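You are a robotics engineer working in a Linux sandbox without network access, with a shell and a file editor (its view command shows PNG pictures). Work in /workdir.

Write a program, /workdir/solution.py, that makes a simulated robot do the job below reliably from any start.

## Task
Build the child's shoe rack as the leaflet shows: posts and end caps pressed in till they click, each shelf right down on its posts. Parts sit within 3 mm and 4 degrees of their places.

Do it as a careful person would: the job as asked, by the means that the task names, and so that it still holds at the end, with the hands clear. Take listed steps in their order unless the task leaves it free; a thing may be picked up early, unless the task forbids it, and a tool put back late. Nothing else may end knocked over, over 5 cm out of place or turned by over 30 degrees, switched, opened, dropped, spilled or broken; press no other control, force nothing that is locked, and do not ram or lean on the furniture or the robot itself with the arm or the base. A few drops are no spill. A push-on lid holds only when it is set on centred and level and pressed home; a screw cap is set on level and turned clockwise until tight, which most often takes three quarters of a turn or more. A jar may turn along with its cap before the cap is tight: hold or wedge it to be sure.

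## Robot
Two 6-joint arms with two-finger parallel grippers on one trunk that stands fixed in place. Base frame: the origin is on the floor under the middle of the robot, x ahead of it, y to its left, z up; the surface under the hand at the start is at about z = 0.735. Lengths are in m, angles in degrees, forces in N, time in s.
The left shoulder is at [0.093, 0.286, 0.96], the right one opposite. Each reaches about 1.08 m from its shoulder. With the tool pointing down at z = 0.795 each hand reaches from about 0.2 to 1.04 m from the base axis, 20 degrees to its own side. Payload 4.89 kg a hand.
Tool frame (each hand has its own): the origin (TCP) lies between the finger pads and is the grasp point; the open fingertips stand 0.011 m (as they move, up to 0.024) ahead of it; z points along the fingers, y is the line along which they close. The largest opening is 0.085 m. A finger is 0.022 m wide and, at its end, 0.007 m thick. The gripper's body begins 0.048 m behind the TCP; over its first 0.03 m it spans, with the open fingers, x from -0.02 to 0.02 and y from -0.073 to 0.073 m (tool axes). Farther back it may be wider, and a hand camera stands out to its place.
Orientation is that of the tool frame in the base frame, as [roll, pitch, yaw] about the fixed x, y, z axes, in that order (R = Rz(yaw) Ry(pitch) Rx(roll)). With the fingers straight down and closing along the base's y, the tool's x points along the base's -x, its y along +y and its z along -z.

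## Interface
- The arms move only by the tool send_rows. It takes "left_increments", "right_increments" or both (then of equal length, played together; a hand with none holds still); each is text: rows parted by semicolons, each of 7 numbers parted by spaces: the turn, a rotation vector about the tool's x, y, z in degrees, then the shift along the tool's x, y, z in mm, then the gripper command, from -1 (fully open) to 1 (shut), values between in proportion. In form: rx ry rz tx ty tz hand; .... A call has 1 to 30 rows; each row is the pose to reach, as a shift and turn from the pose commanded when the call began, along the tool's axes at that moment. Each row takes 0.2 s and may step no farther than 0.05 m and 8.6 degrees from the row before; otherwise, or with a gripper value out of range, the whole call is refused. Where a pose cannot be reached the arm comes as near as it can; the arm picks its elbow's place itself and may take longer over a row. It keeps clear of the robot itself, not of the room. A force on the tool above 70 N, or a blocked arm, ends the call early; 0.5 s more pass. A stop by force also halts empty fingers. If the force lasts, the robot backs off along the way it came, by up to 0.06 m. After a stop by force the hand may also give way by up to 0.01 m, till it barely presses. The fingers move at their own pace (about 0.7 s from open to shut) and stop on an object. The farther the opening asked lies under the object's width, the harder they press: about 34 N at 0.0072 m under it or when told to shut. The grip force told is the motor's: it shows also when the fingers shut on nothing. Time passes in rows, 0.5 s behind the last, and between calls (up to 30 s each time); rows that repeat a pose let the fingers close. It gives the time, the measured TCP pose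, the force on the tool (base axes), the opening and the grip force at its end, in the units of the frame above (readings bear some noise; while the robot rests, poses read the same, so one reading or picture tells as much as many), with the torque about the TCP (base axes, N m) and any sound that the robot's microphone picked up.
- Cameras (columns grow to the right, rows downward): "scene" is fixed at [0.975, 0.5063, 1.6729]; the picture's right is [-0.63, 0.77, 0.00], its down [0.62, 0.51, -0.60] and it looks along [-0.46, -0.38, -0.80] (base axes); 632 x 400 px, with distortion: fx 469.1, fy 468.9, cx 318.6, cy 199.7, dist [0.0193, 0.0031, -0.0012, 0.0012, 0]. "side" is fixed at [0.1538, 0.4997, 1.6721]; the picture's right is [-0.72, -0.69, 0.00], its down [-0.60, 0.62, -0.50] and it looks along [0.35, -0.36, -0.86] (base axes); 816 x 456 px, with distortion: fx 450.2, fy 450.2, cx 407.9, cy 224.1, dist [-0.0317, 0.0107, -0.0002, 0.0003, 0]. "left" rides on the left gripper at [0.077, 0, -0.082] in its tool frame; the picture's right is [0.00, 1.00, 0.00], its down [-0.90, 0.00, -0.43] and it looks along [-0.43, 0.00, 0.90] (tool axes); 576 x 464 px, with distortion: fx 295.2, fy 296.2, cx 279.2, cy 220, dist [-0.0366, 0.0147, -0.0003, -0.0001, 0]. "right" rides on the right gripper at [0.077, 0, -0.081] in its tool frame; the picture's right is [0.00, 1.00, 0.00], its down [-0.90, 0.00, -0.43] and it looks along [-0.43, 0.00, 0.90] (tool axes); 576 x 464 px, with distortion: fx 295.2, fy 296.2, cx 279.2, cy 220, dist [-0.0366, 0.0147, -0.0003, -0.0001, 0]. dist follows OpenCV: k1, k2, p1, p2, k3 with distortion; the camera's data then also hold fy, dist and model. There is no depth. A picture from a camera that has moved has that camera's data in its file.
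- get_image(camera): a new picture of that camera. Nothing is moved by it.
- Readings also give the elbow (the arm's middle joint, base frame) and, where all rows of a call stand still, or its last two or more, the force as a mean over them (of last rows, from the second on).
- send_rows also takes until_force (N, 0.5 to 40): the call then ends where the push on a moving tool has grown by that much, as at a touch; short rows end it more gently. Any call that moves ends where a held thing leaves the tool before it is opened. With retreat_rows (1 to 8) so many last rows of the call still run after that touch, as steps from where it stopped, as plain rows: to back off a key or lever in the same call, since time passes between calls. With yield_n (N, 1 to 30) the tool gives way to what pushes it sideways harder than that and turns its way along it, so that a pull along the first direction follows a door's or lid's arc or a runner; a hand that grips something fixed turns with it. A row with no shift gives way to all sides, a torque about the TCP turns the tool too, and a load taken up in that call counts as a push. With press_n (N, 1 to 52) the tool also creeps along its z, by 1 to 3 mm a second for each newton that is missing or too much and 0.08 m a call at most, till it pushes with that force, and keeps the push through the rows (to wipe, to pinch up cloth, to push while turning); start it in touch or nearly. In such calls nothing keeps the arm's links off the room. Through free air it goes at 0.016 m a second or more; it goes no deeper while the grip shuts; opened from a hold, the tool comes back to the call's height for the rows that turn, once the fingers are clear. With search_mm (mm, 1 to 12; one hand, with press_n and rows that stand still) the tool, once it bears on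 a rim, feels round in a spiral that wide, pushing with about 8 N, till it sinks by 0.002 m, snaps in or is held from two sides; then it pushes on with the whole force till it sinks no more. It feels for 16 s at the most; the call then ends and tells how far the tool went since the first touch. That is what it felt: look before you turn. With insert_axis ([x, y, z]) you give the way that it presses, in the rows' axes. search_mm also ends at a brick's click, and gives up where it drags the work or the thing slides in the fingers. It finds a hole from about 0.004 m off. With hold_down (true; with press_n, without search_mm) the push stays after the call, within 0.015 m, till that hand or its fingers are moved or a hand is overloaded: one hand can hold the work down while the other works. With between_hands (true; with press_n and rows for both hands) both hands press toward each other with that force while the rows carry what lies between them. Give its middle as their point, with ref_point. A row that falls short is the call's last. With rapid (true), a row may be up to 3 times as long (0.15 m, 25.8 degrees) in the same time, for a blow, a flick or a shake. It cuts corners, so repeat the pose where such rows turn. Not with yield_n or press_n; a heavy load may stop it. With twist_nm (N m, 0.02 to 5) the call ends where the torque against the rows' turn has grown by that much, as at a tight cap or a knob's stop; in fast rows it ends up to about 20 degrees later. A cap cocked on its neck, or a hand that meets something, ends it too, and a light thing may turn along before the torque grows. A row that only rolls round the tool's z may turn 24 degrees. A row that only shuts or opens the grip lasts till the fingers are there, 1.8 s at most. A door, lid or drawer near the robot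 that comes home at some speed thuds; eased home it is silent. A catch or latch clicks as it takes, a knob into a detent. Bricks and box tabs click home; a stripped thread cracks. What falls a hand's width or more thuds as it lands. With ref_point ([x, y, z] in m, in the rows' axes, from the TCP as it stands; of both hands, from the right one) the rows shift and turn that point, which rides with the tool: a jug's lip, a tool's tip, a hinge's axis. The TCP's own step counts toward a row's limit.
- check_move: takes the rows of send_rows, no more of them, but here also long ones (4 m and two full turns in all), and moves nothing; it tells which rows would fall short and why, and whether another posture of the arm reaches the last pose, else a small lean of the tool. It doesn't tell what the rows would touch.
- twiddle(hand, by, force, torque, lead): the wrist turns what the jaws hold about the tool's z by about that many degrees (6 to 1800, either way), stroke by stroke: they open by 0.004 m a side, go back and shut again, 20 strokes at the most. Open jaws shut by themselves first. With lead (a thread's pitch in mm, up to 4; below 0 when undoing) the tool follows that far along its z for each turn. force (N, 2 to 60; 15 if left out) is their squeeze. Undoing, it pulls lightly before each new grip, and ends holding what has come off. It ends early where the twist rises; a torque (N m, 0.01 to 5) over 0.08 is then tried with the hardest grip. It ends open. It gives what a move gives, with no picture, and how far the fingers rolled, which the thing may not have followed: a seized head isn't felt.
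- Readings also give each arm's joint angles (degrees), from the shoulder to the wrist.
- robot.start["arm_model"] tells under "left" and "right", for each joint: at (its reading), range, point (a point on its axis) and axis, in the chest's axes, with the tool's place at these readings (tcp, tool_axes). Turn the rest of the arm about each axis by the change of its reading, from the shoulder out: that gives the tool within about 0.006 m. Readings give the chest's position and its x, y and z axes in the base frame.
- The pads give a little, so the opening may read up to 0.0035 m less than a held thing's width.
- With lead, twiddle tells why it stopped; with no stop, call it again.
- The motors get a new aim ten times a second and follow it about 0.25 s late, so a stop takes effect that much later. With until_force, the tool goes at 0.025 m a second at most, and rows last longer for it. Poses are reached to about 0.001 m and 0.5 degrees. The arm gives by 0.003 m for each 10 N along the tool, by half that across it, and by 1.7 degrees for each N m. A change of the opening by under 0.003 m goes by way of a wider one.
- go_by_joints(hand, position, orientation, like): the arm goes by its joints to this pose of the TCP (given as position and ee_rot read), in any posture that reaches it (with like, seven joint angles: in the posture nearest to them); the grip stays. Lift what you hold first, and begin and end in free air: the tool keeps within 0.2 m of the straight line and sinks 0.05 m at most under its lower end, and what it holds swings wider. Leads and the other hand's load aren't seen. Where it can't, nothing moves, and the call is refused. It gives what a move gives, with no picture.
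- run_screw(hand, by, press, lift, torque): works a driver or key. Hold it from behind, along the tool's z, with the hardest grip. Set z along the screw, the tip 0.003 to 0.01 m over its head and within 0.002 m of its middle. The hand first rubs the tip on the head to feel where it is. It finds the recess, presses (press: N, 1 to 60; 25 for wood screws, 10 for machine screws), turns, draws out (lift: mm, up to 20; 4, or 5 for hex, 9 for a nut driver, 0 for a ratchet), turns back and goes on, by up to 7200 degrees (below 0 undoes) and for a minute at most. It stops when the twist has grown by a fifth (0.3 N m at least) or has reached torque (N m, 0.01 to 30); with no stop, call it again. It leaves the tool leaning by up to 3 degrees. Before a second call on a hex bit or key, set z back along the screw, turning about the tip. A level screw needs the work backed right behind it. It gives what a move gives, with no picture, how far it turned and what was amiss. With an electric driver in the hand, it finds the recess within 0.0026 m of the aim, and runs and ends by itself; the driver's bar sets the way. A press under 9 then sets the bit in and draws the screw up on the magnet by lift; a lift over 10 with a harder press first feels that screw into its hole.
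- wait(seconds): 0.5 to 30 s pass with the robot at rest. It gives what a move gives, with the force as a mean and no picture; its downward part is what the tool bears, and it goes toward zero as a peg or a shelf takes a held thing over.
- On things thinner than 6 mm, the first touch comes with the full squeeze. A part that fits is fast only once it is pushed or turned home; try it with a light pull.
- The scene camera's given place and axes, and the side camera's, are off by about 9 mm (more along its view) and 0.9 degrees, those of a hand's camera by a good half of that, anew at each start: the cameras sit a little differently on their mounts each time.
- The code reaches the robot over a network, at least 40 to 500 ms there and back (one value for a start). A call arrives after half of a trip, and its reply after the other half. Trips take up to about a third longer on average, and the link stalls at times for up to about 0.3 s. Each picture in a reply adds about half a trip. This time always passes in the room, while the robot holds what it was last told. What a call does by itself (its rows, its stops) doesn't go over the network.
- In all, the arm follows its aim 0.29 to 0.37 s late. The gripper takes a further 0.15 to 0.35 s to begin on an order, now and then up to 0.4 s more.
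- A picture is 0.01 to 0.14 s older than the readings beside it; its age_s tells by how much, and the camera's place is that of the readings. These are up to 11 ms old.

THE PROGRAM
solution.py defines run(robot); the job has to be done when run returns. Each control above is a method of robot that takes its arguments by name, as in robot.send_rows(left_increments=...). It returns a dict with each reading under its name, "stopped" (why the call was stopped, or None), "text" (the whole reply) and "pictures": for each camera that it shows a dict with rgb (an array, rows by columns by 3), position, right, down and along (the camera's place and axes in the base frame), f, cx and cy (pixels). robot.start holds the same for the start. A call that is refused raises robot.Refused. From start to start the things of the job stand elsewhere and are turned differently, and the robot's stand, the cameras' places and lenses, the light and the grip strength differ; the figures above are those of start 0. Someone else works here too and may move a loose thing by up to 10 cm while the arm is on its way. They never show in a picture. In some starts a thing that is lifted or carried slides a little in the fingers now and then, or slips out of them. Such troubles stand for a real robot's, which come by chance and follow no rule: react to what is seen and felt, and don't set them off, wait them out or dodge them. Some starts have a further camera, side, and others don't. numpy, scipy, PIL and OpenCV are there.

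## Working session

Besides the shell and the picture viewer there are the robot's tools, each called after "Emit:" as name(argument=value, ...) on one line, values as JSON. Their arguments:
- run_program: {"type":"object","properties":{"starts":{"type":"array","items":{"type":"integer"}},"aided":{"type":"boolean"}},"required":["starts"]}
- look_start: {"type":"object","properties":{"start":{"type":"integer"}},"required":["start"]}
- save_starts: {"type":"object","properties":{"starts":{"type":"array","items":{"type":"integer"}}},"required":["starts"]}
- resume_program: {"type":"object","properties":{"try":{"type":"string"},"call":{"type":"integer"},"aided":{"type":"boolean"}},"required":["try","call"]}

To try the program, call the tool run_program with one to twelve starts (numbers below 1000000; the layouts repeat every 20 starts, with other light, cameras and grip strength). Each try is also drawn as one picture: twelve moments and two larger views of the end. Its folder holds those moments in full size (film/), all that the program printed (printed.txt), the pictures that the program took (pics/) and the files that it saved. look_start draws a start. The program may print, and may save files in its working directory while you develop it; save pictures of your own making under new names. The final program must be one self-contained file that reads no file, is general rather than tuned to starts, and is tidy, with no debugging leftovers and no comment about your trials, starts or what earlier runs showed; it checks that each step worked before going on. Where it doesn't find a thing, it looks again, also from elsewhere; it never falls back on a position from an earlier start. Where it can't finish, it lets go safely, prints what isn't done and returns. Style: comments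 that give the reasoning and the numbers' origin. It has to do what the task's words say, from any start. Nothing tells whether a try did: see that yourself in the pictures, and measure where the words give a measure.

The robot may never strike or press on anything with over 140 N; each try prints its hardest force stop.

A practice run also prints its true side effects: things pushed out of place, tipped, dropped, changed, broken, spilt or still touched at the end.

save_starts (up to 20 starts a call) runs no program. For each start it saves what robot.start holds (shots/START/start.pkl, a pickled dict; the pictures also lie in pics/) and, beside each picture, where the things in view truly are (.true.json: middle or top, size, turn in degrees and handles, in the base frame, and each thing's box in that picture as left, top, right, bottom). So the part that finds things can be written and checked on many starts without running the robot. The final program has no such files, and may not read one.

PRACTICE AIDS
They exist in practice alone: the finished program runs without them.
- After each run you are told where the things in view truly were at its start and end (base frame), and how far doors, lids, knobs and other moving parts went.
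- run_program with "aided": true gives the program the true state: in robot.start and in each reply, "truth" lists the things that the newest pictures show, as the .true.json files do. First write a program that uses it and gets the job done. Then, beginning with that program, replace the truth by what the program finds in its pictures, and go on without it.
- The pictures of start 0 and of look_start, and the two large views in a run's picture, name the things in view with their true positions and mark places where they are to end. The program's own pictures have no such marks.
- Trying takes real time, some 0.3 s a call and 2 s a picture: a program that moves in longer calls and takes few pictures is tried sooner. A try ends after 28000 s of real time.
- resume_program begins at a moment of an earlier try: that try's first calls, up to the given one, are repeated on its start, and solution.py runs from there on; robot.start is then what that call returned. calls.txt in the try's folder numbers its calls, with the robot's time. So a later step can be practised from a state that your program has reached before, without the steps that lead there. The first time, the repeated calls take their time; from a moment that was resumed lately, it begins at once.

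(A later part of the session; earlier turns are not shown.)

```bash
cd /workdir && cat src/d_grasps.py && sed -n 1,430p src/e_task.py
```

```text
# ------------------------------------------------------------------ grasps

# The point of each part that the fingers take, and how far before the TCP it then lies.
# A post is held 0.015 under its top, so that the finger links pass over its neighbours; a cap
# by its head, with 0.007 of the pads below that in case it slides; a shelf by its middle slat.
HOLD = {'post': (0.125, 0.0), 'cap': (0.0205, 0.013), 'shelf': (0.0062, 0.006)}
# So the fingertips meet the shelf's rails before a cap is home: it is left this proud, and pressed.
PROUD = {'post': 0.0, 'cap': 0.005}
# A fallen peg leaves less room under it, and may be free to grasp only elsewhere along it.
FALLEN_HOLDS = {'post': list(itertools.product((0.13, 0.12, 0.11, 0.095, 0.075), (0.008, 0.018, 0.0225))),
                'cap': [(0.0205, 0.016), (0.0205, 0.02)]}
# A cap on its crown is taken by its stem; an overturned shelf has its slats close to the board.
OVERTURNED_HOLD = {'cap': (0.007, 0.021), 'shelf': (0.0062, 0.0155)}
# A fallen shelf may have a post sticking through it, and be free only on another slat or aside.
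SHELF_HOLDS = list(itertools.product((0, -0.025, 0.025, -0.05, 0.05), SLAT_PITCH * np.arange(-2, 3), [0]))
APPROACH_WIDTH = {'post': 0.036, 'cap': 0.04, 'shelf': 0.029}


def grasp_of(height, ahead, axes):
    return frame(UP * height - axes[:, 2] * ahead, axes)


def grasps(part, in_passing):
    """(pose of the part, pose of the hand in its frame), the handiest first.

    in_passing: the part is only to be moved to a free place, so a worse hold will do.
    The pads always close square to a peg. The hand's slant to a fallen peg is how far it will
    lean when the peg stands again, so a small slant counts as much as a small lean now.
    """
    def strain(pose, grasp):
        hand = pose @ grasp
        lean, slant = 180 - tilt(hand), 180 - tilt(grasp)
        yaw = abs(np.degrees(np.arctan2(hand[0, 1], hand[1, 1])))
        if lean > 61:
            return np.inf
        if part.kind == 'shelf':   # off its middle, its weight tries to turn it in the fingers
            return lean + min(slant, 180 - slant) + 0.3 * yaw + 1000 * norm(grasp[:2, 3])
        if not in_passing:
            return 3 * lean + yaw + 30 * max(0, hand[0, 2] * -3)
        return (1.5 * slant + lean + 0.2 * yaw + 200 * abs(hand[2, 1])
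                + 1000 * abs(norm(grasp[:3, 3] - UP * HOLD[part.kind][0])))

    poses = [part.pose]
    if part.kind == 'shelf':
        holds, slants = (SHELF_HOLDS, (0, 20, -20)) if in_passing else ([(0, 0, 0)], [0])
        depth = (OVERTURNED_HOLD if part.overturned else HOLD)['shelf']
        choices = [shifted(grasp_of(*depth, down(yaw, slant, 180 * part.overturned)), hold)
                   for hold in holds for yaw in (0, 180) for slant in slants]
    else:
        holds, slants = [HOLD[part.kind]], (0, 15, 25, 35)
        if in_passing:
            holds, slants = FALLEN_HOLDS[part.kind], (0, 20, 35, 45, 55, 70, 90, 110, 135, 155, 180)
            if part.kind == 'post' and part.fallen:   # its two ends are alike
                poses.append(peg_pose('post', part.middle, -part.pose[:3, 2]))
                slants = slants[:7]
            elif part.overturned:
                holds = [OVERTURNED_HOLD['cap']]
        choices = [grasp_of(*hold, turn('yz', [-slant, spin]) @ down(flip)) for slant in slants
                   for spin in range(0, 360, 15) for flip in (0, 180)[:1 + (0 < slant < 180)] for hold in holds]
    ranked = sorted(((strain(*pair), pair) for pair in itertools.product(poses, choices)), key=lambda one: one[0])
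    return [pair for cost, pair in ranked if cost < np.inf]


def centred(grip, grasp, kind):
    """Where the pads put a part as they close: parallel to them, and midway as was planned."""
    if kind == 'shelf':
        axes = swing(grip[:3, 1], (0, np.sign(grip[1, 1]), 0)) @ grip[:3, :3]
    else:
        axes = swing(grip[:3, 2], grip[:3, 2] * (1, 0, 1) / norm(grip[::2, 2])) @ grip[:3, :3]
    return frame(apply(grip, grasp[:3, 3]) * (1, 0, 1) - axes @ grasp[:3, 3], axes)


def carrying_poses(kind, pose, hand, seat):
    """Poses, the least turned first, in which a hand that holds a part at pose would have it at seat."""
    if kind == 'shelf':
        ends = [seat @ frame(axes=turn('z', 180 * (pose[:3, 0] @ seat[:3, 0] < 0)))]
    else:   # a peg may end turned any way about the vertical
        middle, axes = Part(kind, seat).middle, swing(pose[:3, 2], seat[:3, 2]) @ pose[:3, :3]
        ends = [frame(middle, turn('z', spin) @ axes) @ frame(-UP * LENGTH[kind] / 2)
                for spin in sorted(range(-150, 181, 30), key=abs)]
    return [end @ inv(pose) @ hand for end in ends]


def moved(before, after, kind):
    """How far the part's outermost points lie apart in two poses."""
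    points = CORNERS if kind == 'shelf' else [UP * 0, UP * LENGTH[kind]]
    return norm(apply(before, points) - apply(after, points), axis=1).max()


# ------------------------------------------------------------------ the job

LOOK_WIDTH = 0.03             # nearly shut fingers hide the least of a picture
# Places (x, y) over the left half of the table to look from, for a first and a second round.
# The fingertips hide what lies ahead of the camera, so some are beyond the posts.
LOOKOUTS = [((0.06, 0.08), (0.16, 0.3), (-0.14, 0.3), (-0.14, 0.06)),
            ((-0.2, 0.18), (-0.02, 0.36), (0.22, 0.35), (0.2, 0.1))]
# Places (x, y) to look at, and the left hand's yaw and pitch, for measuring how its camera sits.
CALIBRATION = [(-0.03, 0.2, 0, 35), (0, 0.1, 60, 5), (0, 0, 0, -8), (0, 0, -60, 5), (0, 0, 0, 25)]
# Turns of the hand for close looks; the later ones look into the gap behind the rack.
SIDES = [down(*angles) for angles in ((0, 20, 22), (0, -5, 0), (0, 20, -22), (0, 40, 0), (0, 0, 30), (0, 0, -30),
                                      (90, 0, 0), (-90, 0, 0), (90, -20, 0), (-90, -20, 0), (90, 20, 0), (0, -20, 0))]
# How a held part may have moved since the last look, along and about the tool's axes.
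# The flat pads centre it in y and hardly let it turn; it slides along z.
PLAY = {'post': (0.001, 0.001, 0.003, 0.3, 0.3, 0.001),
        'cap': (0.001, 0.001, 0.002, 0.1, 0.2, 0.001),
        'shelf': (0.002, 0.001, 0.004, 1, 1, 1)}
FARTHEST_SLIDE = {'post': 38, 'cap': 16, 'shelf': 23}   # in mm; then it is past the fingertips
LEVEL_SHELF = (0.01, 0.01, 0.001, 0.05, 0.05, 3)
ANY_WAY = (0.004, 0.004, 0.004, 3, 3, 3)
# A mouth takes in what is aimed within 0.002. After a miss the aim is measured anew and then
# varied, first along the tool's x: there the camera's slanting view is the least sure.
AIMS = [(0, 0), (0, 0), (0.0017, 0), (-0.0017, 0), (0, 0.0017), (0, -0.0017), (0.0034, 0), (-0.0034, 0)]
PATIENCE = 8                  # steps in a row, with no part fitted, before giving up; twice that while they go well


class Builder:
    """Knows where the parts lie and what has been built, and does the steps."""

    def __init__(self, robot):
        self.robot = robot
        self.sounds = []                      # what was heard since the last peg was fitted
        self.arms = {1: Arm(robot, 'left', self.sounds), -1: Arm(robot, 'right', self.sounds)}
        self.arm = self.arms[1]               # the one at work; the other waits aside
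        # Until the kit has been seen, the table between the hands is the place to look at.
        self.layout = frame((*(self.arms[1].pose + self.arms[-1].pose)[:2, 3] / 2, TABLE))
        self.leaflet = frame()                # on the floor, out of the way, until it is measured from above
        self.rack = None                      # pose of the bottom shelf
        self.level = 0                        # index of the top shelf so far
        self.fitted = set()                   # (level, corner) of the pegs that are home
        self.loose, self.blocks = [], []
        self.first_views = []                 # of the table before anything could fall
        self.mistakes = []                    # places where a peg seemed to be and was not
        self.setbacks = 0                     # steps since a part was last fitted

    # ---- what stands where

    def shelf_at(self, level):
        return Part(SHELVES[level], shifted(self.rack, UP * STOREY * level))

    def peg_at(self, level, corner):
        foot = apply(self.shelf_at(level).pose, CORNERS[corner] + UP * (RIM - DEPTH))
        return Part(PEGS[level], frame(foot))

    def empty_sockets(self):
        return [corner for corner in range(4) if (self.level, corner) not in self.fitted]

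    def built(self):
        if self.rack is None:
            return []
        return [self.shelf_at(k) for k in range(self.level + 1)] + [self.peg_at(*key) for key in self.fitted]

    def spare(self, kind):
        return [part for part in self.loose if part.kind == kind]

    def missing(self, kind):
        """How many posts or caps are neither in the rack nor known to lie somewhere."""
        return COUNT[kind] - sum(part.kind == kind for part in self.built() + self.loose)

    def room(self, without=None):
        parts = [part for part in self.built() + self.loose + self.blocks if part not in (without, self.arm.load)]
        return Room(self.layout, self.leaflet, parts, self.arms[-self.arm.side])

    def side_of(self, point):
        return 1 if apply(inv(self.layout), point)[1] > 0 else -1

    def on_table(self, points):
        """Whether a part can be there; a margin leaves out the bright strip along the table's edge."""
        local = apply(inv(self.layout), points)
        return (local[..., 0] > TABLE_EDGE + 0.025) & (abs(local[..., 1]) < WALL) & (from_leaflet(self.leaflet, points) > 0.003)

    def over_board(self, point):
        return on_board(apply(inv(self.layout), point))

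    def astray(self, part):
        """A cap off the board can't be measured from one view, so like a fallen part it is set out first."""
        return part.fallen or part.kind == 'cap' and not self.over_board(part.middle)

    # ---- getting about

    def travel(self, goal, width=None):
        """Take the working hand to goal by a clear way; False if there is none."""
        arm = self.arm
        corners = self.room().route(arm, goal, arm.opening if arm.load else max(width, arm.opening))
        if corners is None:
            return False
        if not arm.load:
            arm.width = width
        arm.move(*corners, stride=CARRY if arm.load else 0.04)
        if norm(arm.pose[:3, 3] - goal[:3, 3]) > 0.012:
            raise Trouble('the hand was stopped on its way')
        return True

    def park(self):
        """Beside the board's end, above the finished rack, and short of the wall."""
        goals = [frame(apply(self.layout, (x, 0.36 * self.arm.side, 0.45)), down()) for x in (-0.1, -0.05, 0.0)]
        if not any(self.travel(goal, LOOK_WIDTH) for goal in goals) and self.arm.pose[2, 3] > TABLE + TALLEST + 0.03:
            self.arm.move(goals[1], stride=CARRY)   # hemmed in by the margins; up here the straight way is free

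    def use(self, side):
        if side != self.arm.side:
            self.park()
            self.arm = self.arms[side]

    def look_at(self, point, distance, axes):
        """A view with point in its middle, or None if the hand cannot go there."""
        camera = axes @ self.arm.mount[:3]
        goal = frame(point - camera[:, 2] * distance - camera[:, 3], axes)
        return self.arm.look() if self.travel(goal, LOOK_WIDTH) else None

    def look_down_at(self, point, distance):
        """The camera leans 25 degrees, so at a pitch of 25 it looks straight down."""
        for farther, pitch in itertools.product((0, 0.1, 0.2), (25, 10, 0, -10, -20, 40)):
            view = self.look_at(point, distance + farther, down(0, pitch))
            if view:
                return view
        raise Trouble('there is no place to look from')

    def look_round(self, point, distances, without=None):
        """Up to four views of a point from different sides, with nothing in the line of sight."""
        views, room = [], self.room(without)
        for axes in SIDES:
            for distance in distances:
                sight = point - np.arange(0.05, distance, 0.01)[:, None] * (axes @ self.arm.mount[:3, 2])
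                view = len(views) < 4 and room.gap(sight) > 0.01 and self.look_at(point, distance, axes)
                if view:
                    views.append(view)
                    break
        if len(views) < 2:
            raise Trouble('there are not two places to look from')
        return views

    # ---- finding things

    def locate_shelf(self, views, shelf, free=range(4), least=0.5):
        """Measure a level shelf; if it isn't where it was, search round about."""
        pose, share = fit(views, marks(shelf, free), shelf.pose, LEVEL_SHELF)
        if share < 0.8:   # a fit one slat off still explains half of the outline
            guess = search_shelf(views[0], shelf.name, shelf.middle, (0.3, 0.3))
            other = fit(views, marks(shelf, free), guess, LEVEL_SHELF)
            if other[1] > share + 0.05:
                pose, share = other
        if share < least:
            raise Trouble(f'the {shelf.name} shelf is not clearly seen')
        shelf.pose = levelled(pose)

    def locate_rack(self, views):
        top = self.shelf_at(self.level)
        self.locate_shelf(views, top, self.empty_sockets(), 0.4)
        self.rack = shifted(top.pose, -UP * STOREY * self.level)

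    def find_shelves(self):
        """Find the three shelves on the board; the bottom one stays where it is."""
        for x, y in ((0, 0), (0, 0), (0, 0.2), (0, -0.2), (0.15, 0), (-0.12, 0)):
            view = self.look_down_at(apply(self.layout, (x, y, 0)), 0.58)
            middle = np.array([*view.place[:2], TABLE + BOARD + RIM])
            found = [fit([view], marks(Part(name, None)), search_shelf(view, name, middle),
                         (0.01, 0.01, 0.01, 0.05, 0.05, 3), reaches=(7, 5, 3, 2)) for name in SHELVES]
            poses = [frame((*pose[:2, 3], middle[2]), turn('z', heading(pose))) for pose, _ in found]
            if found[0][1] > 0.5:
                self.rack = poses[0]
                if not self.blocks:
                    self.layout = shifted(self.rack, -UP * (RIM + BOARD))
            if min(share for _, share in found) > 0.5:
                self.loose = [Part(name, pose) for name, pose in zip(SHELVES[1:], poses[1:])]
                return
        raise Trouble('the three shelves were not found')

    def calibrate(self):
        """Measure how this hand's camera sits on its mount, and how high the shelves lie.

        It is off by some 5 mm and half a degree, and a socket needs 2 mm. Only the true
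        mounting lets the shelves lie still between views with the hand turned and tipped.
        """
        arm = self.arm
        for _ in range(3):
            views = []
            for x, y, yaw, pitch in CALIBRATION:
                for short in (0, 0.04, 0.08, 0.12):   # where the kit lies far off, the arm has to aim short
                    point = apply(self.layout, (x - short, y * arm.side, 0.03))
                    view = self.look_at(point, 0.37, down(yaw * arm.side, pitch))
                    if view:
                        views.append(view)
                        break
            shelves = [self.shelf_at(0)] + self.spare('shelf')
            pairs = list(itertools.product(views, range(len(shelves))))

            def shelf_pose(x, k):
                return shelves[k].pose @ twist([*x[7 + 3 * k:9 + 3 * k], x[6], 0, 0, x[9 + 3 * k]])

            sights = [(view, pieces, cue, lambda x, view=view, k=k: inv(view.told @ twist(x[:6])) @ shelf_pose(x, k))
                      for view, k in pairs for pieces, cue in marks(shelves[k])]
            spread = [0.005] * 3 + [0.01] * 3 + [0.01] + [0.01, 0.01, 0.03] * len(shelves)
            x, tally = track(sights, spread, (15, 11, 8, 5, 3, 2))
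            hits, visible = tally[::2].T
            if len(views) >= 4 and np.all((hits > 0.5 * visible) | (visible < 150)):
                arm.camera_error = x[:6]
                for k, shelf in enumerate(shelves):
                    shelf.pose = shelf_pose(x, k)
                self.rack = shelves[0].pose
                self.layout[2, 3] = self.rack[2, 3] - RIM - BOARD
                return
            self.find_shelves()   # one of them has been moved meanwhile
        raise Trouble(f'the {arm.name} camera could not be calibrated')

    def find_loose_shelf(self, views, shelf):
        """Most likely it lies flat on the board, under where it was last seen."""
        shelf.pose = frame((*shelf.middle[:2], self.rack[2, 3]), turn('z', heading(shelf.pose)))
        views = sorted(views, key=lambda view: -np.sum((cue_of(view.rgb, shelf.name) > HUE[shelf.name][1]) > view.hidden))[:5]
        pose, share = fit(views, marks(shelf), shelf.pose, (0.01, 0.01, 0.002, 1, 1, 3))
        if share < 0.75:
            guess = search_fallen_shelf(views, shelf.name, shelf.middle + UP * 0.06)
            guesses = [guess @ frame((0, slats * SLAT_PITCH, 0)) @ way_up for slats in (0, 1, -1)
                       for way_up in (frame(), frame(UP * 2 * HOLD['shelf'][0], turn('x', 180)))]
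            pose, share = max([(pose, share + 0.02)] + [fit(views, marks(shelf), guess, ANY_WAY, reaches=(5, 3, 2))
                                                        for guess in guesses], key=lambda found: found[1])
        if share < 0.4:
            raise Trouble(f'the {shelf.name} shelf is not to be found')
        shelf.pose = pose
        if not shelf.fallen:
            shelf.pose = levelled(pose)

    def spots(self, views, kind, floor):
        """(score, place, best views) for the spots that may be a post's dark top or a cap.

        floor: the height over the table on or a little above which the peg rests.
        """
        lowest = floor + (0.132 if kind == 'post' else 0.012)
        spots = []
        for score, place, best in find_spots(views, kind, apply(self.layout, UP * lowest), 0.056):
            if self.on_table(place) and all(norm((place - other[1]) * (1, 1, 0.3)) > 0.016 for other in spots):
                spots.append((score, place, best))
        return spots[:30]

    def add_best(self, rated, least):
        """Take as many of these (rating, part) pairs as are missing; two pegs can't be in one place."""
        def core(peg):
            return apply(peg.pose, np.linspace(UP * 0.008, UP * (LENGTH[peg.kind] - 0.008), 16))

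        def doubted(pair):
            return pair[0] - 0.15 * sum(norm(pair[1].middle - place) < 0.02 for place in self.mistakes), pair[1]

        for rating, part in sorted(map(doubted, rated), key=lambda pair: -pair[0]):
            others = [core(other) for other in self.built() + self.loose if other.kind != 'shelf']
            if rating > least and self.missing(part.kind) and all(cdist(core(part), other).min() > 0.013 for other in others):
                self.loose.append(part)

    def standing_posts(self, views, floor):
        """(rating, post) pairs. A small top is sooner matched by chance than a long side, so it rates less."""
        looks, rated = [(POST_TOP, 'dark')], []
        for score, top, best in self.spots(views, 'post', floor):
            pose = frame(top - UP * LENGTH['post'])
            pose, share = fit(best, looks, pose, (0.003, 0.003, 0.003, 0.01, 0.01, 0.01), reaches=(3, 2))
            rated.append(((score + share) / 2 - 0.15, Part('post', frame(pose[:3, 3]))))
        return rated

    def rods(self, views):
        """A finder of fallen posts that is blind to those known to stand: seen aslant, they look fallen too."""
        standing = [part for part in self.built() + self.loose if part.kind == 'post' and not part.fallen]
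        return Rods([view.without(solids(standing), 1) for view in views], self.layout[2, 3])

    def fallen_posts(self, views, floor):
        """(rating, post) pairs. What looked like one before any could fall, such as the board's edge, is none."""
        now, before = self.rods(views), self.rods(self.first_views)
        return [(now.score(rod[None])[0] - max(before.score(rod[None])[0] - 0.1, 0),
                 Part('post', peg_pose('post', rod[:3], rod[3:] * np.copysign(1, rod[5]))))
                for rod in now.find(self.layout[2, 3] + floor + 0.025, self.on_table)]

    def cap_at(self, views, place, without=None):
        """(share seen, cap) for a spot."""
        gap = self.room(without).gap
        pose, share = fit_cap(views, 'white' if self.over_board(place) else 'any', place, gap)
        pose = peg_pose('cap', Part('cap', pose).middle, pose[:3, 2])
        afloat = gap(apply(pose, CLOUD['cap']))
        return share, Part('cap', shifted(pose, -UP * afloat * (abs(afloat) < 0.007)))

    def caps_off_board(self, views):
        """(rating, cap) pairs for the specks on the table that no known thing explains."""
        known = solids(self.built() + self.loose + self.blocks) + [apply(self.leaflet, CARD[0])]
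        rated = []
        for score, place, best in self.spots([view.without(known, 4) for view in views], 'speck', 0):
            if not self.over_board(place):
                share, cap = self.cap_at(best, np.r_[place[:2], self.layout[2, 3] + 0.016])
                rated.append(((score + share) / 2, cap))
        return rated

    def find_pegs(self, views, floor, doubt):
        """Add the missing posts and caps that rest at about that height over the table.

        doubt lowers the bar; a close look will tell.
        """
        if self.missing('post'):
            self.add_best(self.standing_posts(views, floor), 0.65)
        if self.missing('post'):   # a known post's top in one view and anything in another would make a ghost
            tops = [apply(part.pose, POST_TOP[0]) for part in self.built() + self.loose if part.kind == 'post']
            rated = self.standing_posts([view.without(tops, 2) for view in views], floor)
            self.add_best(rated + (self.fallen_posts(views, floor) if self.first_views else []), 0.4 - doubt / 2)
        if self.missing('cap'):
            self.add_best([self.cap_at(best, place) for _, place, best in self.spots(views, 'cap', floor)
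                           if self.over_board(place)], 0.58 - doubt)
        if self.missing('cap') and self.first_views and not floor:
            self.add_best(self.caps_off_board(views), 0.55 - doubt / 2)

    def search(self):
        """Look over the table with both hands, and if need be over the rack, and find every part anew.

        Gives the views of the table.
        """
        views = []
        aside = turn('z', 137 * self.setbacks)[:, 0] * 0.035 * (self.setbacks > 1)   # the same views would tell the same
        for lookouts, doubt in zip(LOOKOUTS, (-0.14, 0)):   # rather more views than a doubtful find
            for side in (self.arm.side, -self.arm.side):
                self.use(side)
                if not self.arm.camera_error.any():
                    self.calibrate()
                views += [self.look_down_at(apply(self.layout, aside + (x, y * side, 0)), 0.52) for x, y in lookouts]
            self.loose = self.spare('shelf')
            self.locate_rack(sorted(views, key=lambda view: norm(view.place - self.rack[:3, 3]))[:3])
            for shelf in self.loose:
                self.find_loose_shelf(views, shelf)
            self.find_pegs(views, 0, doubt)
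            kind = PEGS[self.level]
            if self.level and self.missing(kind):
                above = self.shelf_at(self.level).middle + UP * LENGTH[kind]
                self.find_pegs(self.look_round(above, (0.28, 0.24)), STOREY * self.level + BOARD, doubt)
            if not any(map(self.missing, COUNT)):
                return views
        if self.first_views:
            self.find_pegs(views, 0, 0.26)
        return views

    def take_stock(self):
        """Find every part of the kit, and from the posts the blocks that they stand in."""
        self.arm = self.arms[-1]
        self.use(1)
        self.find_shelves()
        views = self.search()
        if self.missing('post'):
            raise Trouble('not all posts were found')
        feet = np.array(sorted((post.pose[:3, 3] for post in self.spare('post')), key=lambda foot: foot[1]))
        row = feet[-1] - feet[0]
        axes = turn('z', np.degrees(np.arctan2(-row[0], row[1])))
        if max(np.ptp(feet @ axes[:, 0]), np.ptp(feet[:, 2])) > 0.01:
            raise Trouble('what seemed to be the posts does not stand in one row')
        self.blocks = [Part('block', frame(four.mean(0) - UP * BLOCK_FLOOR, axes)) for four in (feet[:4], feet[4:])]
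        # Unlike the shelves, the blocks stay put: they tell best where the board is.
        self.layout = frame((*(feet.mean(0) - axes[:, 0] * BLOCKS_AHEAD)[:2], self.layout[2, 3]), axes)
        self.leaflet = search_leaflet(views, self.layout @ frame((LEAFLET_AHEAD, 0, 0)))
        self.first_views = views

    def study(self, part):
        """Measure a fallen peg from close by and from several sides, for its height above all."""
        views = self.look_round(part.middle, (0.22, 0.32, 0.42), part)
        if part.kind == 'cap':
            share, cap = self.cap_at(views, part.middle + part.pose[:3, 2] * 0.003, part)
            part.pose = cap.pose
        else:
            rods = self.rods(views)
            rod = np.r_[part.middle, part.pose[:3, 2]]
            for view in views:
                rod = rods.refine(rod, view.place)
            share, part.pose = rods.score(rod[None])[0] + 0.15, peg_pose('post', rod[:3], rod[3:])
        if share < 0.5:
            self.mistakes.append(part.middle)
            raise Trouble(f'no {part.name} lies where one seemed to')

    def locate(self, view, part):
        """Measure a shelf or an upright peg from close by, wherever within 0.12 it now is."""
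        if part.fallen:
            pose, share = fit([view], marks(part), part.pose, ANY_WAY, reaches=(4, 3))
            if share < 0.3:
                raise Trouble(f'the {part.name} is not where it was')
            part.pose = pose
            return
        if part.kind == 'shelf':
            return self.locate_shelf([view], part)
        height = LENGTH['post'] if part.kind == 'post' else 0.023
        corner, size = window(apply(part.pose, UP * height), (0.14, 0.14))
        others = [other.middle for other in self.loose + self.built() if other is not part]
        guesses = [shifted(part.pose, spot - apply(part.pose, UP * height))
                   for _, spot in peaks(spot_scores(view, part.kind, corner, size), corner, 0.2, 0.02)]
        guesses = [guess for guess in guesses if norm(Part(part.kind, guess).middle - others, axis=1).min() > 0.015]
        for guess in sorted(guesses, key=lambda guess: moved(guess, part.pose, part.kind))[:3] + [part.pose]:
            pose, share = fit([view], marks(part)[:1], guess, (0.004, 0.004, 0.0005, 0.01, 0.01, 0.01))
            if share > 0.65:
                part.pose = frame(pose[:3, 3])
                return
        self.mistakes.append(part.middle)
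        raise Trouble(f'the {part.name} is not where it was')

    def inspect(self, reach):
        """Look at the part in the fingers, which may have slid, and update grip.

        Gives the view, with what the part covers marked as hidden.
        """
        arm, part = self.arm, self.arm.load
        view = arm.look()
        looks = [(SOLID['cap'], 'any')] if part.kind == 'cap' else marks(part)
        pose = likeliest([view], looks, [shifted(view.tool @ frame((0, aside / 1000, 0)) @ arm.grip, -UP * slide / 1000)
                                         for aside in range(-4, 5) for slide in range(-5, FARTHEST_SLIDE[part.kind])])
        part.pose, share = fit([view], looks, pose, PLAY[part.kind], view.tool, (reach, reach, 2))
        if share < 0.35:
            arm.move(arm.pose)   # a new reading tells whether it has fallen out
            raise Trouble(f'the {part.name} lies badly in the fingers')
        arm.grip = inv(view.tool) @ part.pose
        return view.without(solids([part]), 2)

    # ---- handling

    def free_places(self, part, hand=None):
        """Poses at which a part can be put down with room all round, the nearest first.

        A cap belongs on the board, where it shows against the wood; a post must not topple off the table.
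        With hand given, places follow for a peg that is held too far over to be stood up and is laid down.
        """
        if part.kind == 'shelf':
            places = [(x, y * side, BOARD + RIM) for side in (1, -1) for x in (-0.105, -0.09) for y in (0.303, 0.33)]
        else:
```

```bash
cd /workdir && sed -n 430,858p src/e_task.py
```

```text
        else:
            places = [(x, y * side, BOARD) for side in (1, -1) for x in (-0.12, -0.06, 0) for y in (0.24, 0.3, 0.36)]
        if part.kind == 'post':
            places += [(x, y * side, 0) for side in (1, -1) for x in (0.16, 0.22) for y in (0.3, 0.36, 0.42)]
        room = self.room(part)
        poses = sorted((frame(place, self.layout[:3, :3]) for place in apply(self.layout, places)),
                       key=lambda pose: norm(pose[:3, 3] - part.middle))
        if part.kind == 'shelf':
            poses = [pose @ frame(axes=turn('x', 180 * part.overturned)) for pose in poses]
            return [pose for pose in poses if room.gap(apply(pose, CLOUD['shelf']) + UP * 0.006) > 0.005]
        free = [pose for pose in poses if room.gap(apply(pose, [UP * 0.045, UP * 0.1])) > 0.04]
        if hand is None:
            return free[:6]
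        level = np.cross(hand[:3, 1], UP) / norm(hand[:2, 1])
        ring = lathe([(LENGTH[part.kind] / 2 + 0.02, 0.03)])
        roomy = [pose[:3, 3] + UP * WIDTH[part.kind] / 2 for pose in free if room.gap(apply(pose, ring)) > 0.015]
        return free[:6] + [peg_pose(part.kind, middle, way * level) for middle in roomy[:3] for way in (1, -1)]

    def plan_grasp(self, part, seat):
        """The handiest grasp that is clear of all else and can take the part to seat or a free place.

        Gives the hand's pose in the part's frame, the shifts that lead away from there, and the opening;
        or None. A stray peg may lie in a narrow place. All else is entered square and lifted straight.
        """
        arm, room, wide = self.arm, self.room(part), APPROACH_WIDTH[part.kind]
        choices, stray = grasps(part, seat is None), seat is None and part.kind != 'shelf'
        narrow = min(wide, WIDTH[part.kind] + 0.007)
        tries = [(0.005, wide), (0.003, wide), (0.0005, wide), (0.0002, narrow)]
        if stray:   # at last the fingertips may touch something: they go down softly
            tries = [(0.0012, wide), (0.0002, narrow), (-0.0015, narrow)]
        for margin, width in tries:
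            for pose, grasp in choices:
                hand, way = pose @ grasp, [pose[:3, 2] * np.copysign(STANDOFF, pose[2, 2])]
                joints = room.allows(arm, [hand], margin, width)
                lying = hand if stray and (part.kind == 'cap' or width < wide) else None
                if joints is None or not any(
                           room.allows(arm, [end, shifted(end, UP * 0.06)], 0, wide, joints=joints) is not None
                           for place in (self.free_places(part, lying) if seat is None else [seat])
                           for end in carrying_poses(part.kind, pose, hand, place)):
                    continue
                if stray:   # it may touch things, and is measured to 0.003: so much is taken off its size
                    balls = np.vstack([finger_balls(width), HAND_BALLS])
                    cloud = apply(pose, CLOUD[part.kind][::7])
                    way = room.way_out(np.vstack([np.c_[apply(hand, balls[:, :3]), balls[:, 3]],
                                                  np.c_[cloud, np.full(len(cloud), -0.003)]]), pose[:3, 2])
                    if way is None:
                        continue
                corners = [hand] + [shifted(hand, shift) for shift in way + [way[-1] + UP * 0.14]]
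                if (room.allows(arm, through(corners, 0.02), margin, width) is not None
                        and room.route(arm, corners[-2], width)):
                    part.pose = pose
                    return grasp, way, width
        return None

    def approach(self, part, seat, plan):
        """Bring the hand before a part; gives the plan that holds once two looks have shown it in one place."""
        arm = self.arm
        for _ in range(6):
            before, (grasp, way, width) = part.pose, plan
            if not self.travel(shifted(part.pose @ grasp, way[-1]), width):
                raise Trouble(f'there is no clear way to the {part.name}')
            if len(way) > 1:   # a stray peg has just been studied; one more view would tell nothing new
                arm.move(*[shifted(part.pose @ grasp, shift) for shift in way[:1:-1]], until_force=10)
                arm.settle(shifted(part.pose @ grasp, way[1]), within=0.001)
                return plan
            self.locate(arm.look(), part)
            if moved(before, part.pose, part.kind) < 0.004:
                before = part.pose
                arm.settle(shifted(part.pose @ grasp, 0.8 * way[0]), within=0.001)
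                self.locate(arm.look(), part)
                if moved(before, part.pose, part.kind) < 0.002:
                    return plan
            plan = self.plan_grasp(part, seat)
            if plan is None:
                break
        raise Trouble(f'the {part.name} has been moved')

    def pick(self, part, seat, side):
        """Grasp and lift a part, by choice with the hand on this side; False if neither has room."""
        for side in (side, -side):
            self.use(side)
            plan = self.plan_grasp(part, seat)
            if plan:
                break
        else:
            return False
        arm, (grasp, way, _) = self.arm, self.approach(part, seat, plan)
        hold = part.pose @ grasp
        arm.move(*[shifted(hold, shift) for shift in way[:-1][:1]], hold, stride=0.005, until_force=10)
        if arm.pose[2, 3] > hold[2, 3] + 0.003:
            raise Trouble(f'the fingers met something on their way to the {part.name}')
        arm.grip = centred(inv(arm.pose) @ part.pose, grasp, part.kind)
        arm.set_fingers(0)
        width = WIDTH['post' if part.kind == 'cap' and part.overturned else part.kind]   # by its stem
        if abs(arm.opening - width) > 0.003:
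            self.mistakes += [part.middle] * (arm.opening < width / 2)
            raise Trouble(f'the fingers closed to {arm.opening:.3f} on the {part.name}')
        arm.load = part
        arm.move(*[shifted(arm.pose, shift) for shift in (way if len(way) > 1 else [UP * STANDOFF])], stride=CARRY)
        return True

    def release(self):
        arm = self.arm
        kind, arm.load = arm.load.kind, None
        # The pads held it midway: as far as it seemed to lie aside, the camera sits aside.
        arm.camera_error[0] -= apply(arm.grip, UP * HOLD[kind][0])[1] * (kind == 'post')
        arm.set_fingers(APPROACH_WIDTH[kind])
        arm.rise(STANDOFF)

    def carrying_poses(self, seat):
        arm = self.arm
        return carrying_poses(arm.load.kind, arm.pose @ arm.grip, arm.pose, seat)

    def carry(self, seats, height, aside=0):
        """Take the load over the first seat that can be reached, and give that seat."""
        arm, room = self.arm, self.room()
        for seat in seats:
            for home in self.carrying_poses(seat):
                ahead = np.r_[-home[:2, 0], 0] / norm(home[:2, 0])
                if (room.allows(arm, [home], 0, APPROACH_WIDTH[arm.load.kind]) is not None
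                        and self.travel(shifted(home, UP * height + ahead * aside))):
                    return seat
        raise Trouble(f'there is no clear way for the {arm.load.name}')

    def carry_inward(self, side):
        """Take a cap round the rack's corner to that end of it, to be raised there.

        The caps lie at the table's edge, and from the rack's height one bounces a long way.
        """
        arm, room = self.arm, self.room()
        x, y, z = apply(inv(self.rack), arm.pose[:3, 3])
        bend, end = side * np.maximum((0.13, 0.23), side * y)
        load = apply(arm.grip, CLOUD['cap'])
        for wide in (x, x - 0.02, x - 0.04):
            places = [(wide, y, z), (wide, bend, z), (wide + 0.08, end, z), (0, end, z)]
            corners = [frame(place, arm.pose[:3, :3]) for place in apply(self.rack, places)]
            if x < -0.05 and room.allows(arm, through([arm.pose] + corners, 0.02), 0.003, arm.opening, load) is not None:
                arm.move(*corners, stride=CARRY)
                return

    def put_down(self):
        """Set the load down on a free place, till it touches, and let go."""
        arm, part = self.arm, self.arm.load
        seat = self.carry(self.free_places(part, arm.pose), 0.04)
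        arm.move(shifted(arm.pose, -UP * 0.055), stride=SLOW, until_force=4)
        part.pose = arm.pose @ arm.grip
        if not part.fallen:
            part.pose = frame((*part.pose[:2, 3], seat[2, 3]), seat[:3, :3])
        self.release()

    def hand_over(self):
        """Pass a post or shelf to the other hand, which takes it from the far side and so has it the other way up."""
        giver, taker, part = self.arm, self.arms[-self.arm.side], self.arm.load
        middle, grasp = UP * LENGTH.get(part.kind, 0) / 2, grasp_of(*HOLD[part.kind], down())
        # Each hand's pose relative to one that would be in line with the part, at its middle.
        axis = giver.grip[:3, 2] * np.sign(giver.grip[2, 2])
        offset = {giver: inv(frame(apply(giver.grip, middle), swing(UP, axis)))}
        wide = 0.05
        if part.kind == 'shelf':   # all four fingers pass between the slats, so the two pairs keep apart
            wide, grasp = 0.034, shifted(grasp, (0.036, 0, 0))
        offset[taker] = frame(axes=down()) @ shifted(grasp, -middle)
        # The hands meet high enough for a shelf on edge to clear the rack, and 40 degrees off the line of
        # the shoulders, along which the wrists would be singular. Each comes and goes pointing down.
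        facing = {arm: frame((0.5, 0, TABLE + TALLEST + 0.13), down(40, 0, -90 * arm.side)) for arm in offset}
        hold, before = [{arm: facing[arm] @ frame(-UP * back) @ offset[arm] for arm in offset} for back in (0, 0.06)]
        above = {arm: frame(pose[:3, 3] + (0, 0.1 * arm.side, 0.08), down(40) @ offset[arm][:3, :3])
                 for arm, pose in before.items()}
        if not self.travel(above[giver]):
            raise Trouble(f'there is no clear way for the {part.name}')
        giver.move(hold[giver], stride=CARRY)
        giver.settle(hold[giver], within=0.001)
        taker.width = wide
        taker.move(above[taker], before[taker])
        taker.settle(before[taker], within=0.001)
        if taker.move(hold[taker], stride=0.005, until_force=10):
            taker.set_fingers(0)
        taken = abs(taker.opening - WIDTH[part.kind]) < 0.003
        leaver = giver if taken else taker
        leaver.load = None
        leaver.set_fingers(wide)
        leaver.move(before[leaver], above[leaver])
        self.arm = leaver
        self.attempt(self.park)
        if taken:
            taker.load, taker.grip = part, inv(grasp)
        self.arm = self.arms[-leaver.side]
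        self.arm.move(above[self.arm], stride=CARRY)
        part.pose = self.arm.pose @ self.arm.grip
        if not taken:
            raise Trouble(f'the other hand did not get hold of the {part.name}')

    def push(self, home, forces):
        """Lower the hand toward the height home, and give how far above it the hand ends.

        A chamfer can stop a push that would go on, so it is repeated while it gains way.
        The fingers hold about 23 N along a post; the forces stay below that.
        """
        arm = self.arm
        for count, force in enumerate(forces):
            before = arm.pose[2, 3]
            arm.move(shifted(arm.pose, UP * (home - 0.012 - before)), stride=SLOW, until_force=force)
            short = arm.pose[2, 3] - home
            if self.clicked() or (count and not 0.001 < short < DEPTH / 2 and before - arm.pose[2, 3] < 0.001):
                break
        return short

    def clicked(self):
        return any('snap' in sound or 'click' in sound for sound in self.sounds)

    def insert(self, seat_now):
        """Bring the load over its seat (a function of the rack's pose) and push it in."""
        arm, part = self.arm, self.arm.load
        for aim in AIMS:
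            # A peg waits 0.02 beyond its socket, so as not to hide it from the camera.
            self.carry([seat_now()], DEPTH + 0.028, 0.02 * (part.kind != 'shelf'))
            self.locate_rack([self.inspect(3)])
            offset = turn('z', heading(arm.pose)) @ (*aim, 0)
            for _ in range(3):
                leading = apply(arm.grip, CORNERS if part.kind == 'shelf' else [UP * 0])
                home = shifted(self.carrying_poses(seat_now())[0], offset)
                arm.settle(shifted(home, UP * (DEPTH + 0.004)), leading, 0.001 if part.kind == 'shelf' else 0.0006)
                before = arm.grip
                self.inspect(2)   # a wider search could take the socket's rim for the post's foot
                if moved(before, arm.grip, part.kind) < 0.002:
                    break
            if abs(self.push(self.carrying_poses(seat_now())[0][2, 3], (10, 13, 16, 19))) < DEPTH / 3 or self.clicked():
                part.pose = seat_now()
                return self.release()
            arm.rise(0.025)
        raise Trouble(f'the {part.name} does not go in')

    def press(self, point, force):
        """Press with the shut fingertips on point; gives how far above it they stop."""
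        arm = self.arm
        tip = frame(point + UP * 0.0244, down())
        if not self.travel(shifted(tip, UP * 0.025), 0):
            self.use(-arm.side)
            arm = self.arm
            if not self.travel(shifted(tip, UP * 0.025), 0):
                raise Trouble('there is no room to press')
        arm.settle(shifted(tip, UP * 0.018), within=0.0015)
        for _ in range(2):
            arm.move(shifted(arm.pose, -UP * 0.03), stride=SLOW, until_force=force)
            if self.clicked():
                break
        short = arm.pose[2, 3] - tip[2, 3]
        arm.rise(0.03)
        return short

    def roll_aside(self, part):
        """Draw a part away from what leaves no room for a finger, with the shut fingertips on its top.

        A peg rolls half as far as the tips go, and they are 0.022 wide: so a stroke is short.
        """
        self.use(self.side_of(part.middle))
        arm, room, cloud = self.arm, self.room(part), apply(part.pose, CLOUD[part.kind])
        top = cloud[cloud[:, 2] > cloud[:, 2].max() - 0.0015].mean(0)
        # The room is measured a little higher up, or the board under it would be the nearest thing.
        bearings = sorted(range(0, 360, 30), key=lambda bearing: -room.gap(cloud + turn('z', bearing) @ (0.008, 0, 0.02)))
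        for bearing, behind, roll, flip in itertools.product(bearings[:4], (0.006, 0.002, -0.003), (0, 20, -20, 40, -40), (0, 180)):
            axes, way = down((bearing + flip + 180) % 360 - 180, 0, roll), turn('z', bearing)[:, 0]
            start = frame(top - way * behind - axes @ (0, -0.007 * np.sign(axes[2, 1].round(3)), 0.0244), axes)
            stroke = way * 2 * (behind + 0.008)
            corners = [shifted(start, by) for by in (UP * 0.02, UP * 0, stroke, stroke + UP * 0.02)]
            if room.allows(arm, through(corners, 0.01), 0.0005, 0) is not None and self.travel(corners[0], 0):
                arm.settle(corners[0], within=0.001)
                arm.move(shifted(start, -UP * 0.006), stride=SLOW, until_force=3)
                arm.move(shifted(arm.pose, stroke - UP * 0.001), stride=SLOW)
                arm.rise(0.02, SLOW * 2)
                part.pose = shifted(part.pose, stroke / 2)
                return
        raise Trouble(f'there is no room to get at the {part.name}')

    # ---- the steps

    def set_out(self, part):
        """Put a part that can't be taken straight to its seat on a free place, upright if the hold allows."""
        self.use(self.side_of(part.middle))
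        was_astray = self.astray(part)
        if part.kind == 'cap' or part.kind == 'post' and was_astray:
            self.study(part)
        if was_astray and not self.astray(part):
            return
        if not self.pick(part, None, self.arm.side):
            return self.roll_aside(part)
        grip = self.arm.grip
        if part.kind == 'shelf' and tilt(grip) < 5 and norm(grip[:2, 3]) < 0.008:
            self.hand_over()   # it is overturned; held askew or off its middle, it is first laid flat as it is
        self.put_down()

    def turn_over(self, post):
        """Draw a post from its socket and stand it on a free place, the other way up.

        Its ends look alike, but only one of them clicks in; after a fall it may be the wrong one.
        """
        if not self.pick(post, post.pose, self.side_of(post.middle)):
            raise Trouble('there is no room to grasp the post')
        self.hand_over()
        self.put_down()

    def in_block(self, part):
        return any(np.all(abs(apply(inv(block.pose), part.pose[:3, 3])) < (0.006, 0.1, 0.01)) for block in self.blocks)

    def fit_peg(self, pegs):
        """Put one of these posts or caps into an empty socket and see that it is home."""
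        def effort(part, corner):
            """Posts that stand free go first; then the working hand's side, far before near."""
            socket = self.peg_at(self.level, corner)
            side = self.side_of(socket.middle)
            return (moved(part.pose, socket.pose, part.kind) > 0.02, self.in_block(part),
                    part.kind == 'post' and self.side_of(part.middle) != side, side != self.arm.side, corner,
                    abs(part.middle[1] - socket.middle[1] - 0.08 * side))

        def seat():
            return shifted(self.peg_at(self.level, corner).pose, UP * PROUD[part.kind])

        part, corner = min(itertools.product(pegs, self.empty_sockets()), key=lambda pair: effort(*pair))
        socket = self.peg_at(self.level, corner)
        off = part.middle - socket.middle
        if norm(off[:2]) > 0.004 or off[2] > DEPTH / 2:   # else it has fallen right into the socket
            if not self.pick(part, seat(), self.side_of(socket.middle + part.middle - self.layout[:3, 3])):
                return self.set_out(part)
            if part.kind == 'cap':
                self.carry_inward(self.side_of(socket.middle))
            self.insert(seat)
        if not self.clicked():   # it is in, and a push from above can be harder than the grip allows
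            short = self.press(np.r_[part.middle[:2], socket.pose[2, 3] + LENGTH[part.kind]], 30)
            if not self.clicked() and part.kind == 'post' and abs(short) < 0.004:
                return self.turn_over(part)
            if not self.clicked():
                raise Trouble(f'a {part.name} stands {short * 1000:.0f} mm proud and has not clicked')
        self.sounds.clear()
        self.loose.remove(part)
        self.fitted.add((self.level, corner))

    def fit_shelf(self, part):
        """Put the next shelf on the four posts and see that it is right down."""
        off = apply(inv(self.shelf_at(self.level + 1).pose), apply(part.pose, CORNERS))
        fallen_into_place = np.all(abs(abs(off) - abs(CORNERS[0])) < (0.004, 0.004, DEPTH * 0.7))
        if part.overturned or not fallen_into_place:
            self.use(self.side_of(part.middle))
            if part.fallen:
                return self.set_out(part)
            view = self.look_down_at(self.shelf_at(self.level + 1).middle, 0.26)
            self.locate_rack([view])
            # The shelf must meet the posts' tops, which may stand a little off their feet.
            tops = [(lathe([(0.0078, DEPTH - RIM)], corner)) for corner in CORNERS]
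            seat = self.shelf_at(self.level + 1).pose
            pose, share = fit([view], [(tops, 'dark')], seat, (0.002, 0.002, 0.0003, 0.01, 0.01, 0.5), reaches=(4, 2))
            offset = inv(seat) @ pose if share > 0.5 else np.eye(4)
            self.locate(self.look_down_at(part.middle, 0.3), part)
            if not self.pick(part, seat, self.arm.side):
                return self.set_out(part)
            self.insert(lambda: self.shelf_at(self.level + 1).pose @ offset)
        for _ in range(4):
            seat = self.shelf_at(self.level + 1)
            part.pose, share = fit([self.look_down_at(seat.middle, 0.22)], marks(seat), part.pose, (0.003, 0.003, 0.005, 2, 2, 1))
            corners = apply(part.pose, CORNERS)
            if share < 0.6:
                break
            if corners[:, 2].max() - seat.middle[2] < 0.0025:
                self.loose.remove(part)
                self.level += 1
                return
            self.press(corners[corners[:, 2].argmax()] + UP * RIM, 25)
        raise Trouble(f'the {part.name} shelf is not right down on its posts')

    def step(self):
        """Do the next thing that the leaflet asks for, or what that needs first."""
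        kind = PEGS[self.level]
        pegs = self.spare(kind)
        strays = [peg for peg in pegs if self.astray(peg)]
        standing = [peg for peg in pegs if peg not in strays]
        if strays and (self.setbacks < 3 or not standing):   # one that is hard to get at may wait its turn
            self.set_out(strays[self.setbacks % len(strays)])
        elif not self.empty_sockets():
            self.fit_shelf(next(part for part in self.loose if part.name == SHELVES[self.level + 1]))
        elif standing:
            self.fit_peg(standing)
        else:
            raise Trouble(f'a {kind} is nowhere to be seen')

    def attempt(self, action, *arguments, **named):
        """Do something and tell whether it went well. A fit that finds nothing may raise ValueError."""
        try:
            action(*arguments, **named)
        except (Trouble, self.robot.Refused, ValueError) as trouble:
            print(f'Trouble: {trouble}.')
            return False
        return True

    def stand_clear(self):
        """Put down or let go what the working hand holds, and rise above all that may have fallen."""
        arm = self.arm
        if arm.load and not self.attempt(self.put_down) and arm.load:
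            # With no free place to go to, it is lowered where it is till it rests on something.
            self.attempt(arm.move, shifted(arm.pose, -UP * 0.35), stride=0.005, until_force=4)
        arm.load = None
        if arm.width == 0:
            self.attempt(arm.set_fingers, min(arm.opening + 0.012, OPEN))
        for arm in self.arms.values():
            if arm.pose[2, 3] < TABLE + TALLEST + 0.04:
                self.attempt(arm.rise, TABLE + TALLEST + 0.05 - arm.pose[2, 3], 0.04)

    def to_do(self):
        """Names of the parts that are not yet fitted."""
        pegs = [PEGS[level] for level in range(3) for corner in range(4) if (level, corner) not in self.fitted]
        return [f'{name} shelf' for name in SHELVES[self.level + 1:]] + pegs

    def build(self):
        """Work through the leaflet; after any trouble, look at everything anew."""
        sure = False
        while self.to_do() and self.setbacks < PATIENCE * (1 + sure):
            before = self.to_do()
            if not sure:
                self.stand_clear()
                if self.setbacks > 1:   # the arm's own posture may be what hinders it
                    self.attempt(self.park)
                sure = self.attempt(self.search if self.blocks else self.take_stock)
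            sure = sure and self.attempt(self.step)
            self.setbacks = self.setbacks + 1 if self.to_do() == before else 0
        self.stand_clear()
        self.attempt(self.park)


def run(robot):
    builder = Builder(robot)
    builder.build()
    print('Not fitted: ' + ', '.join(builder.to_do()) if builder.to_do() else 'The shoe rack is built.')
```

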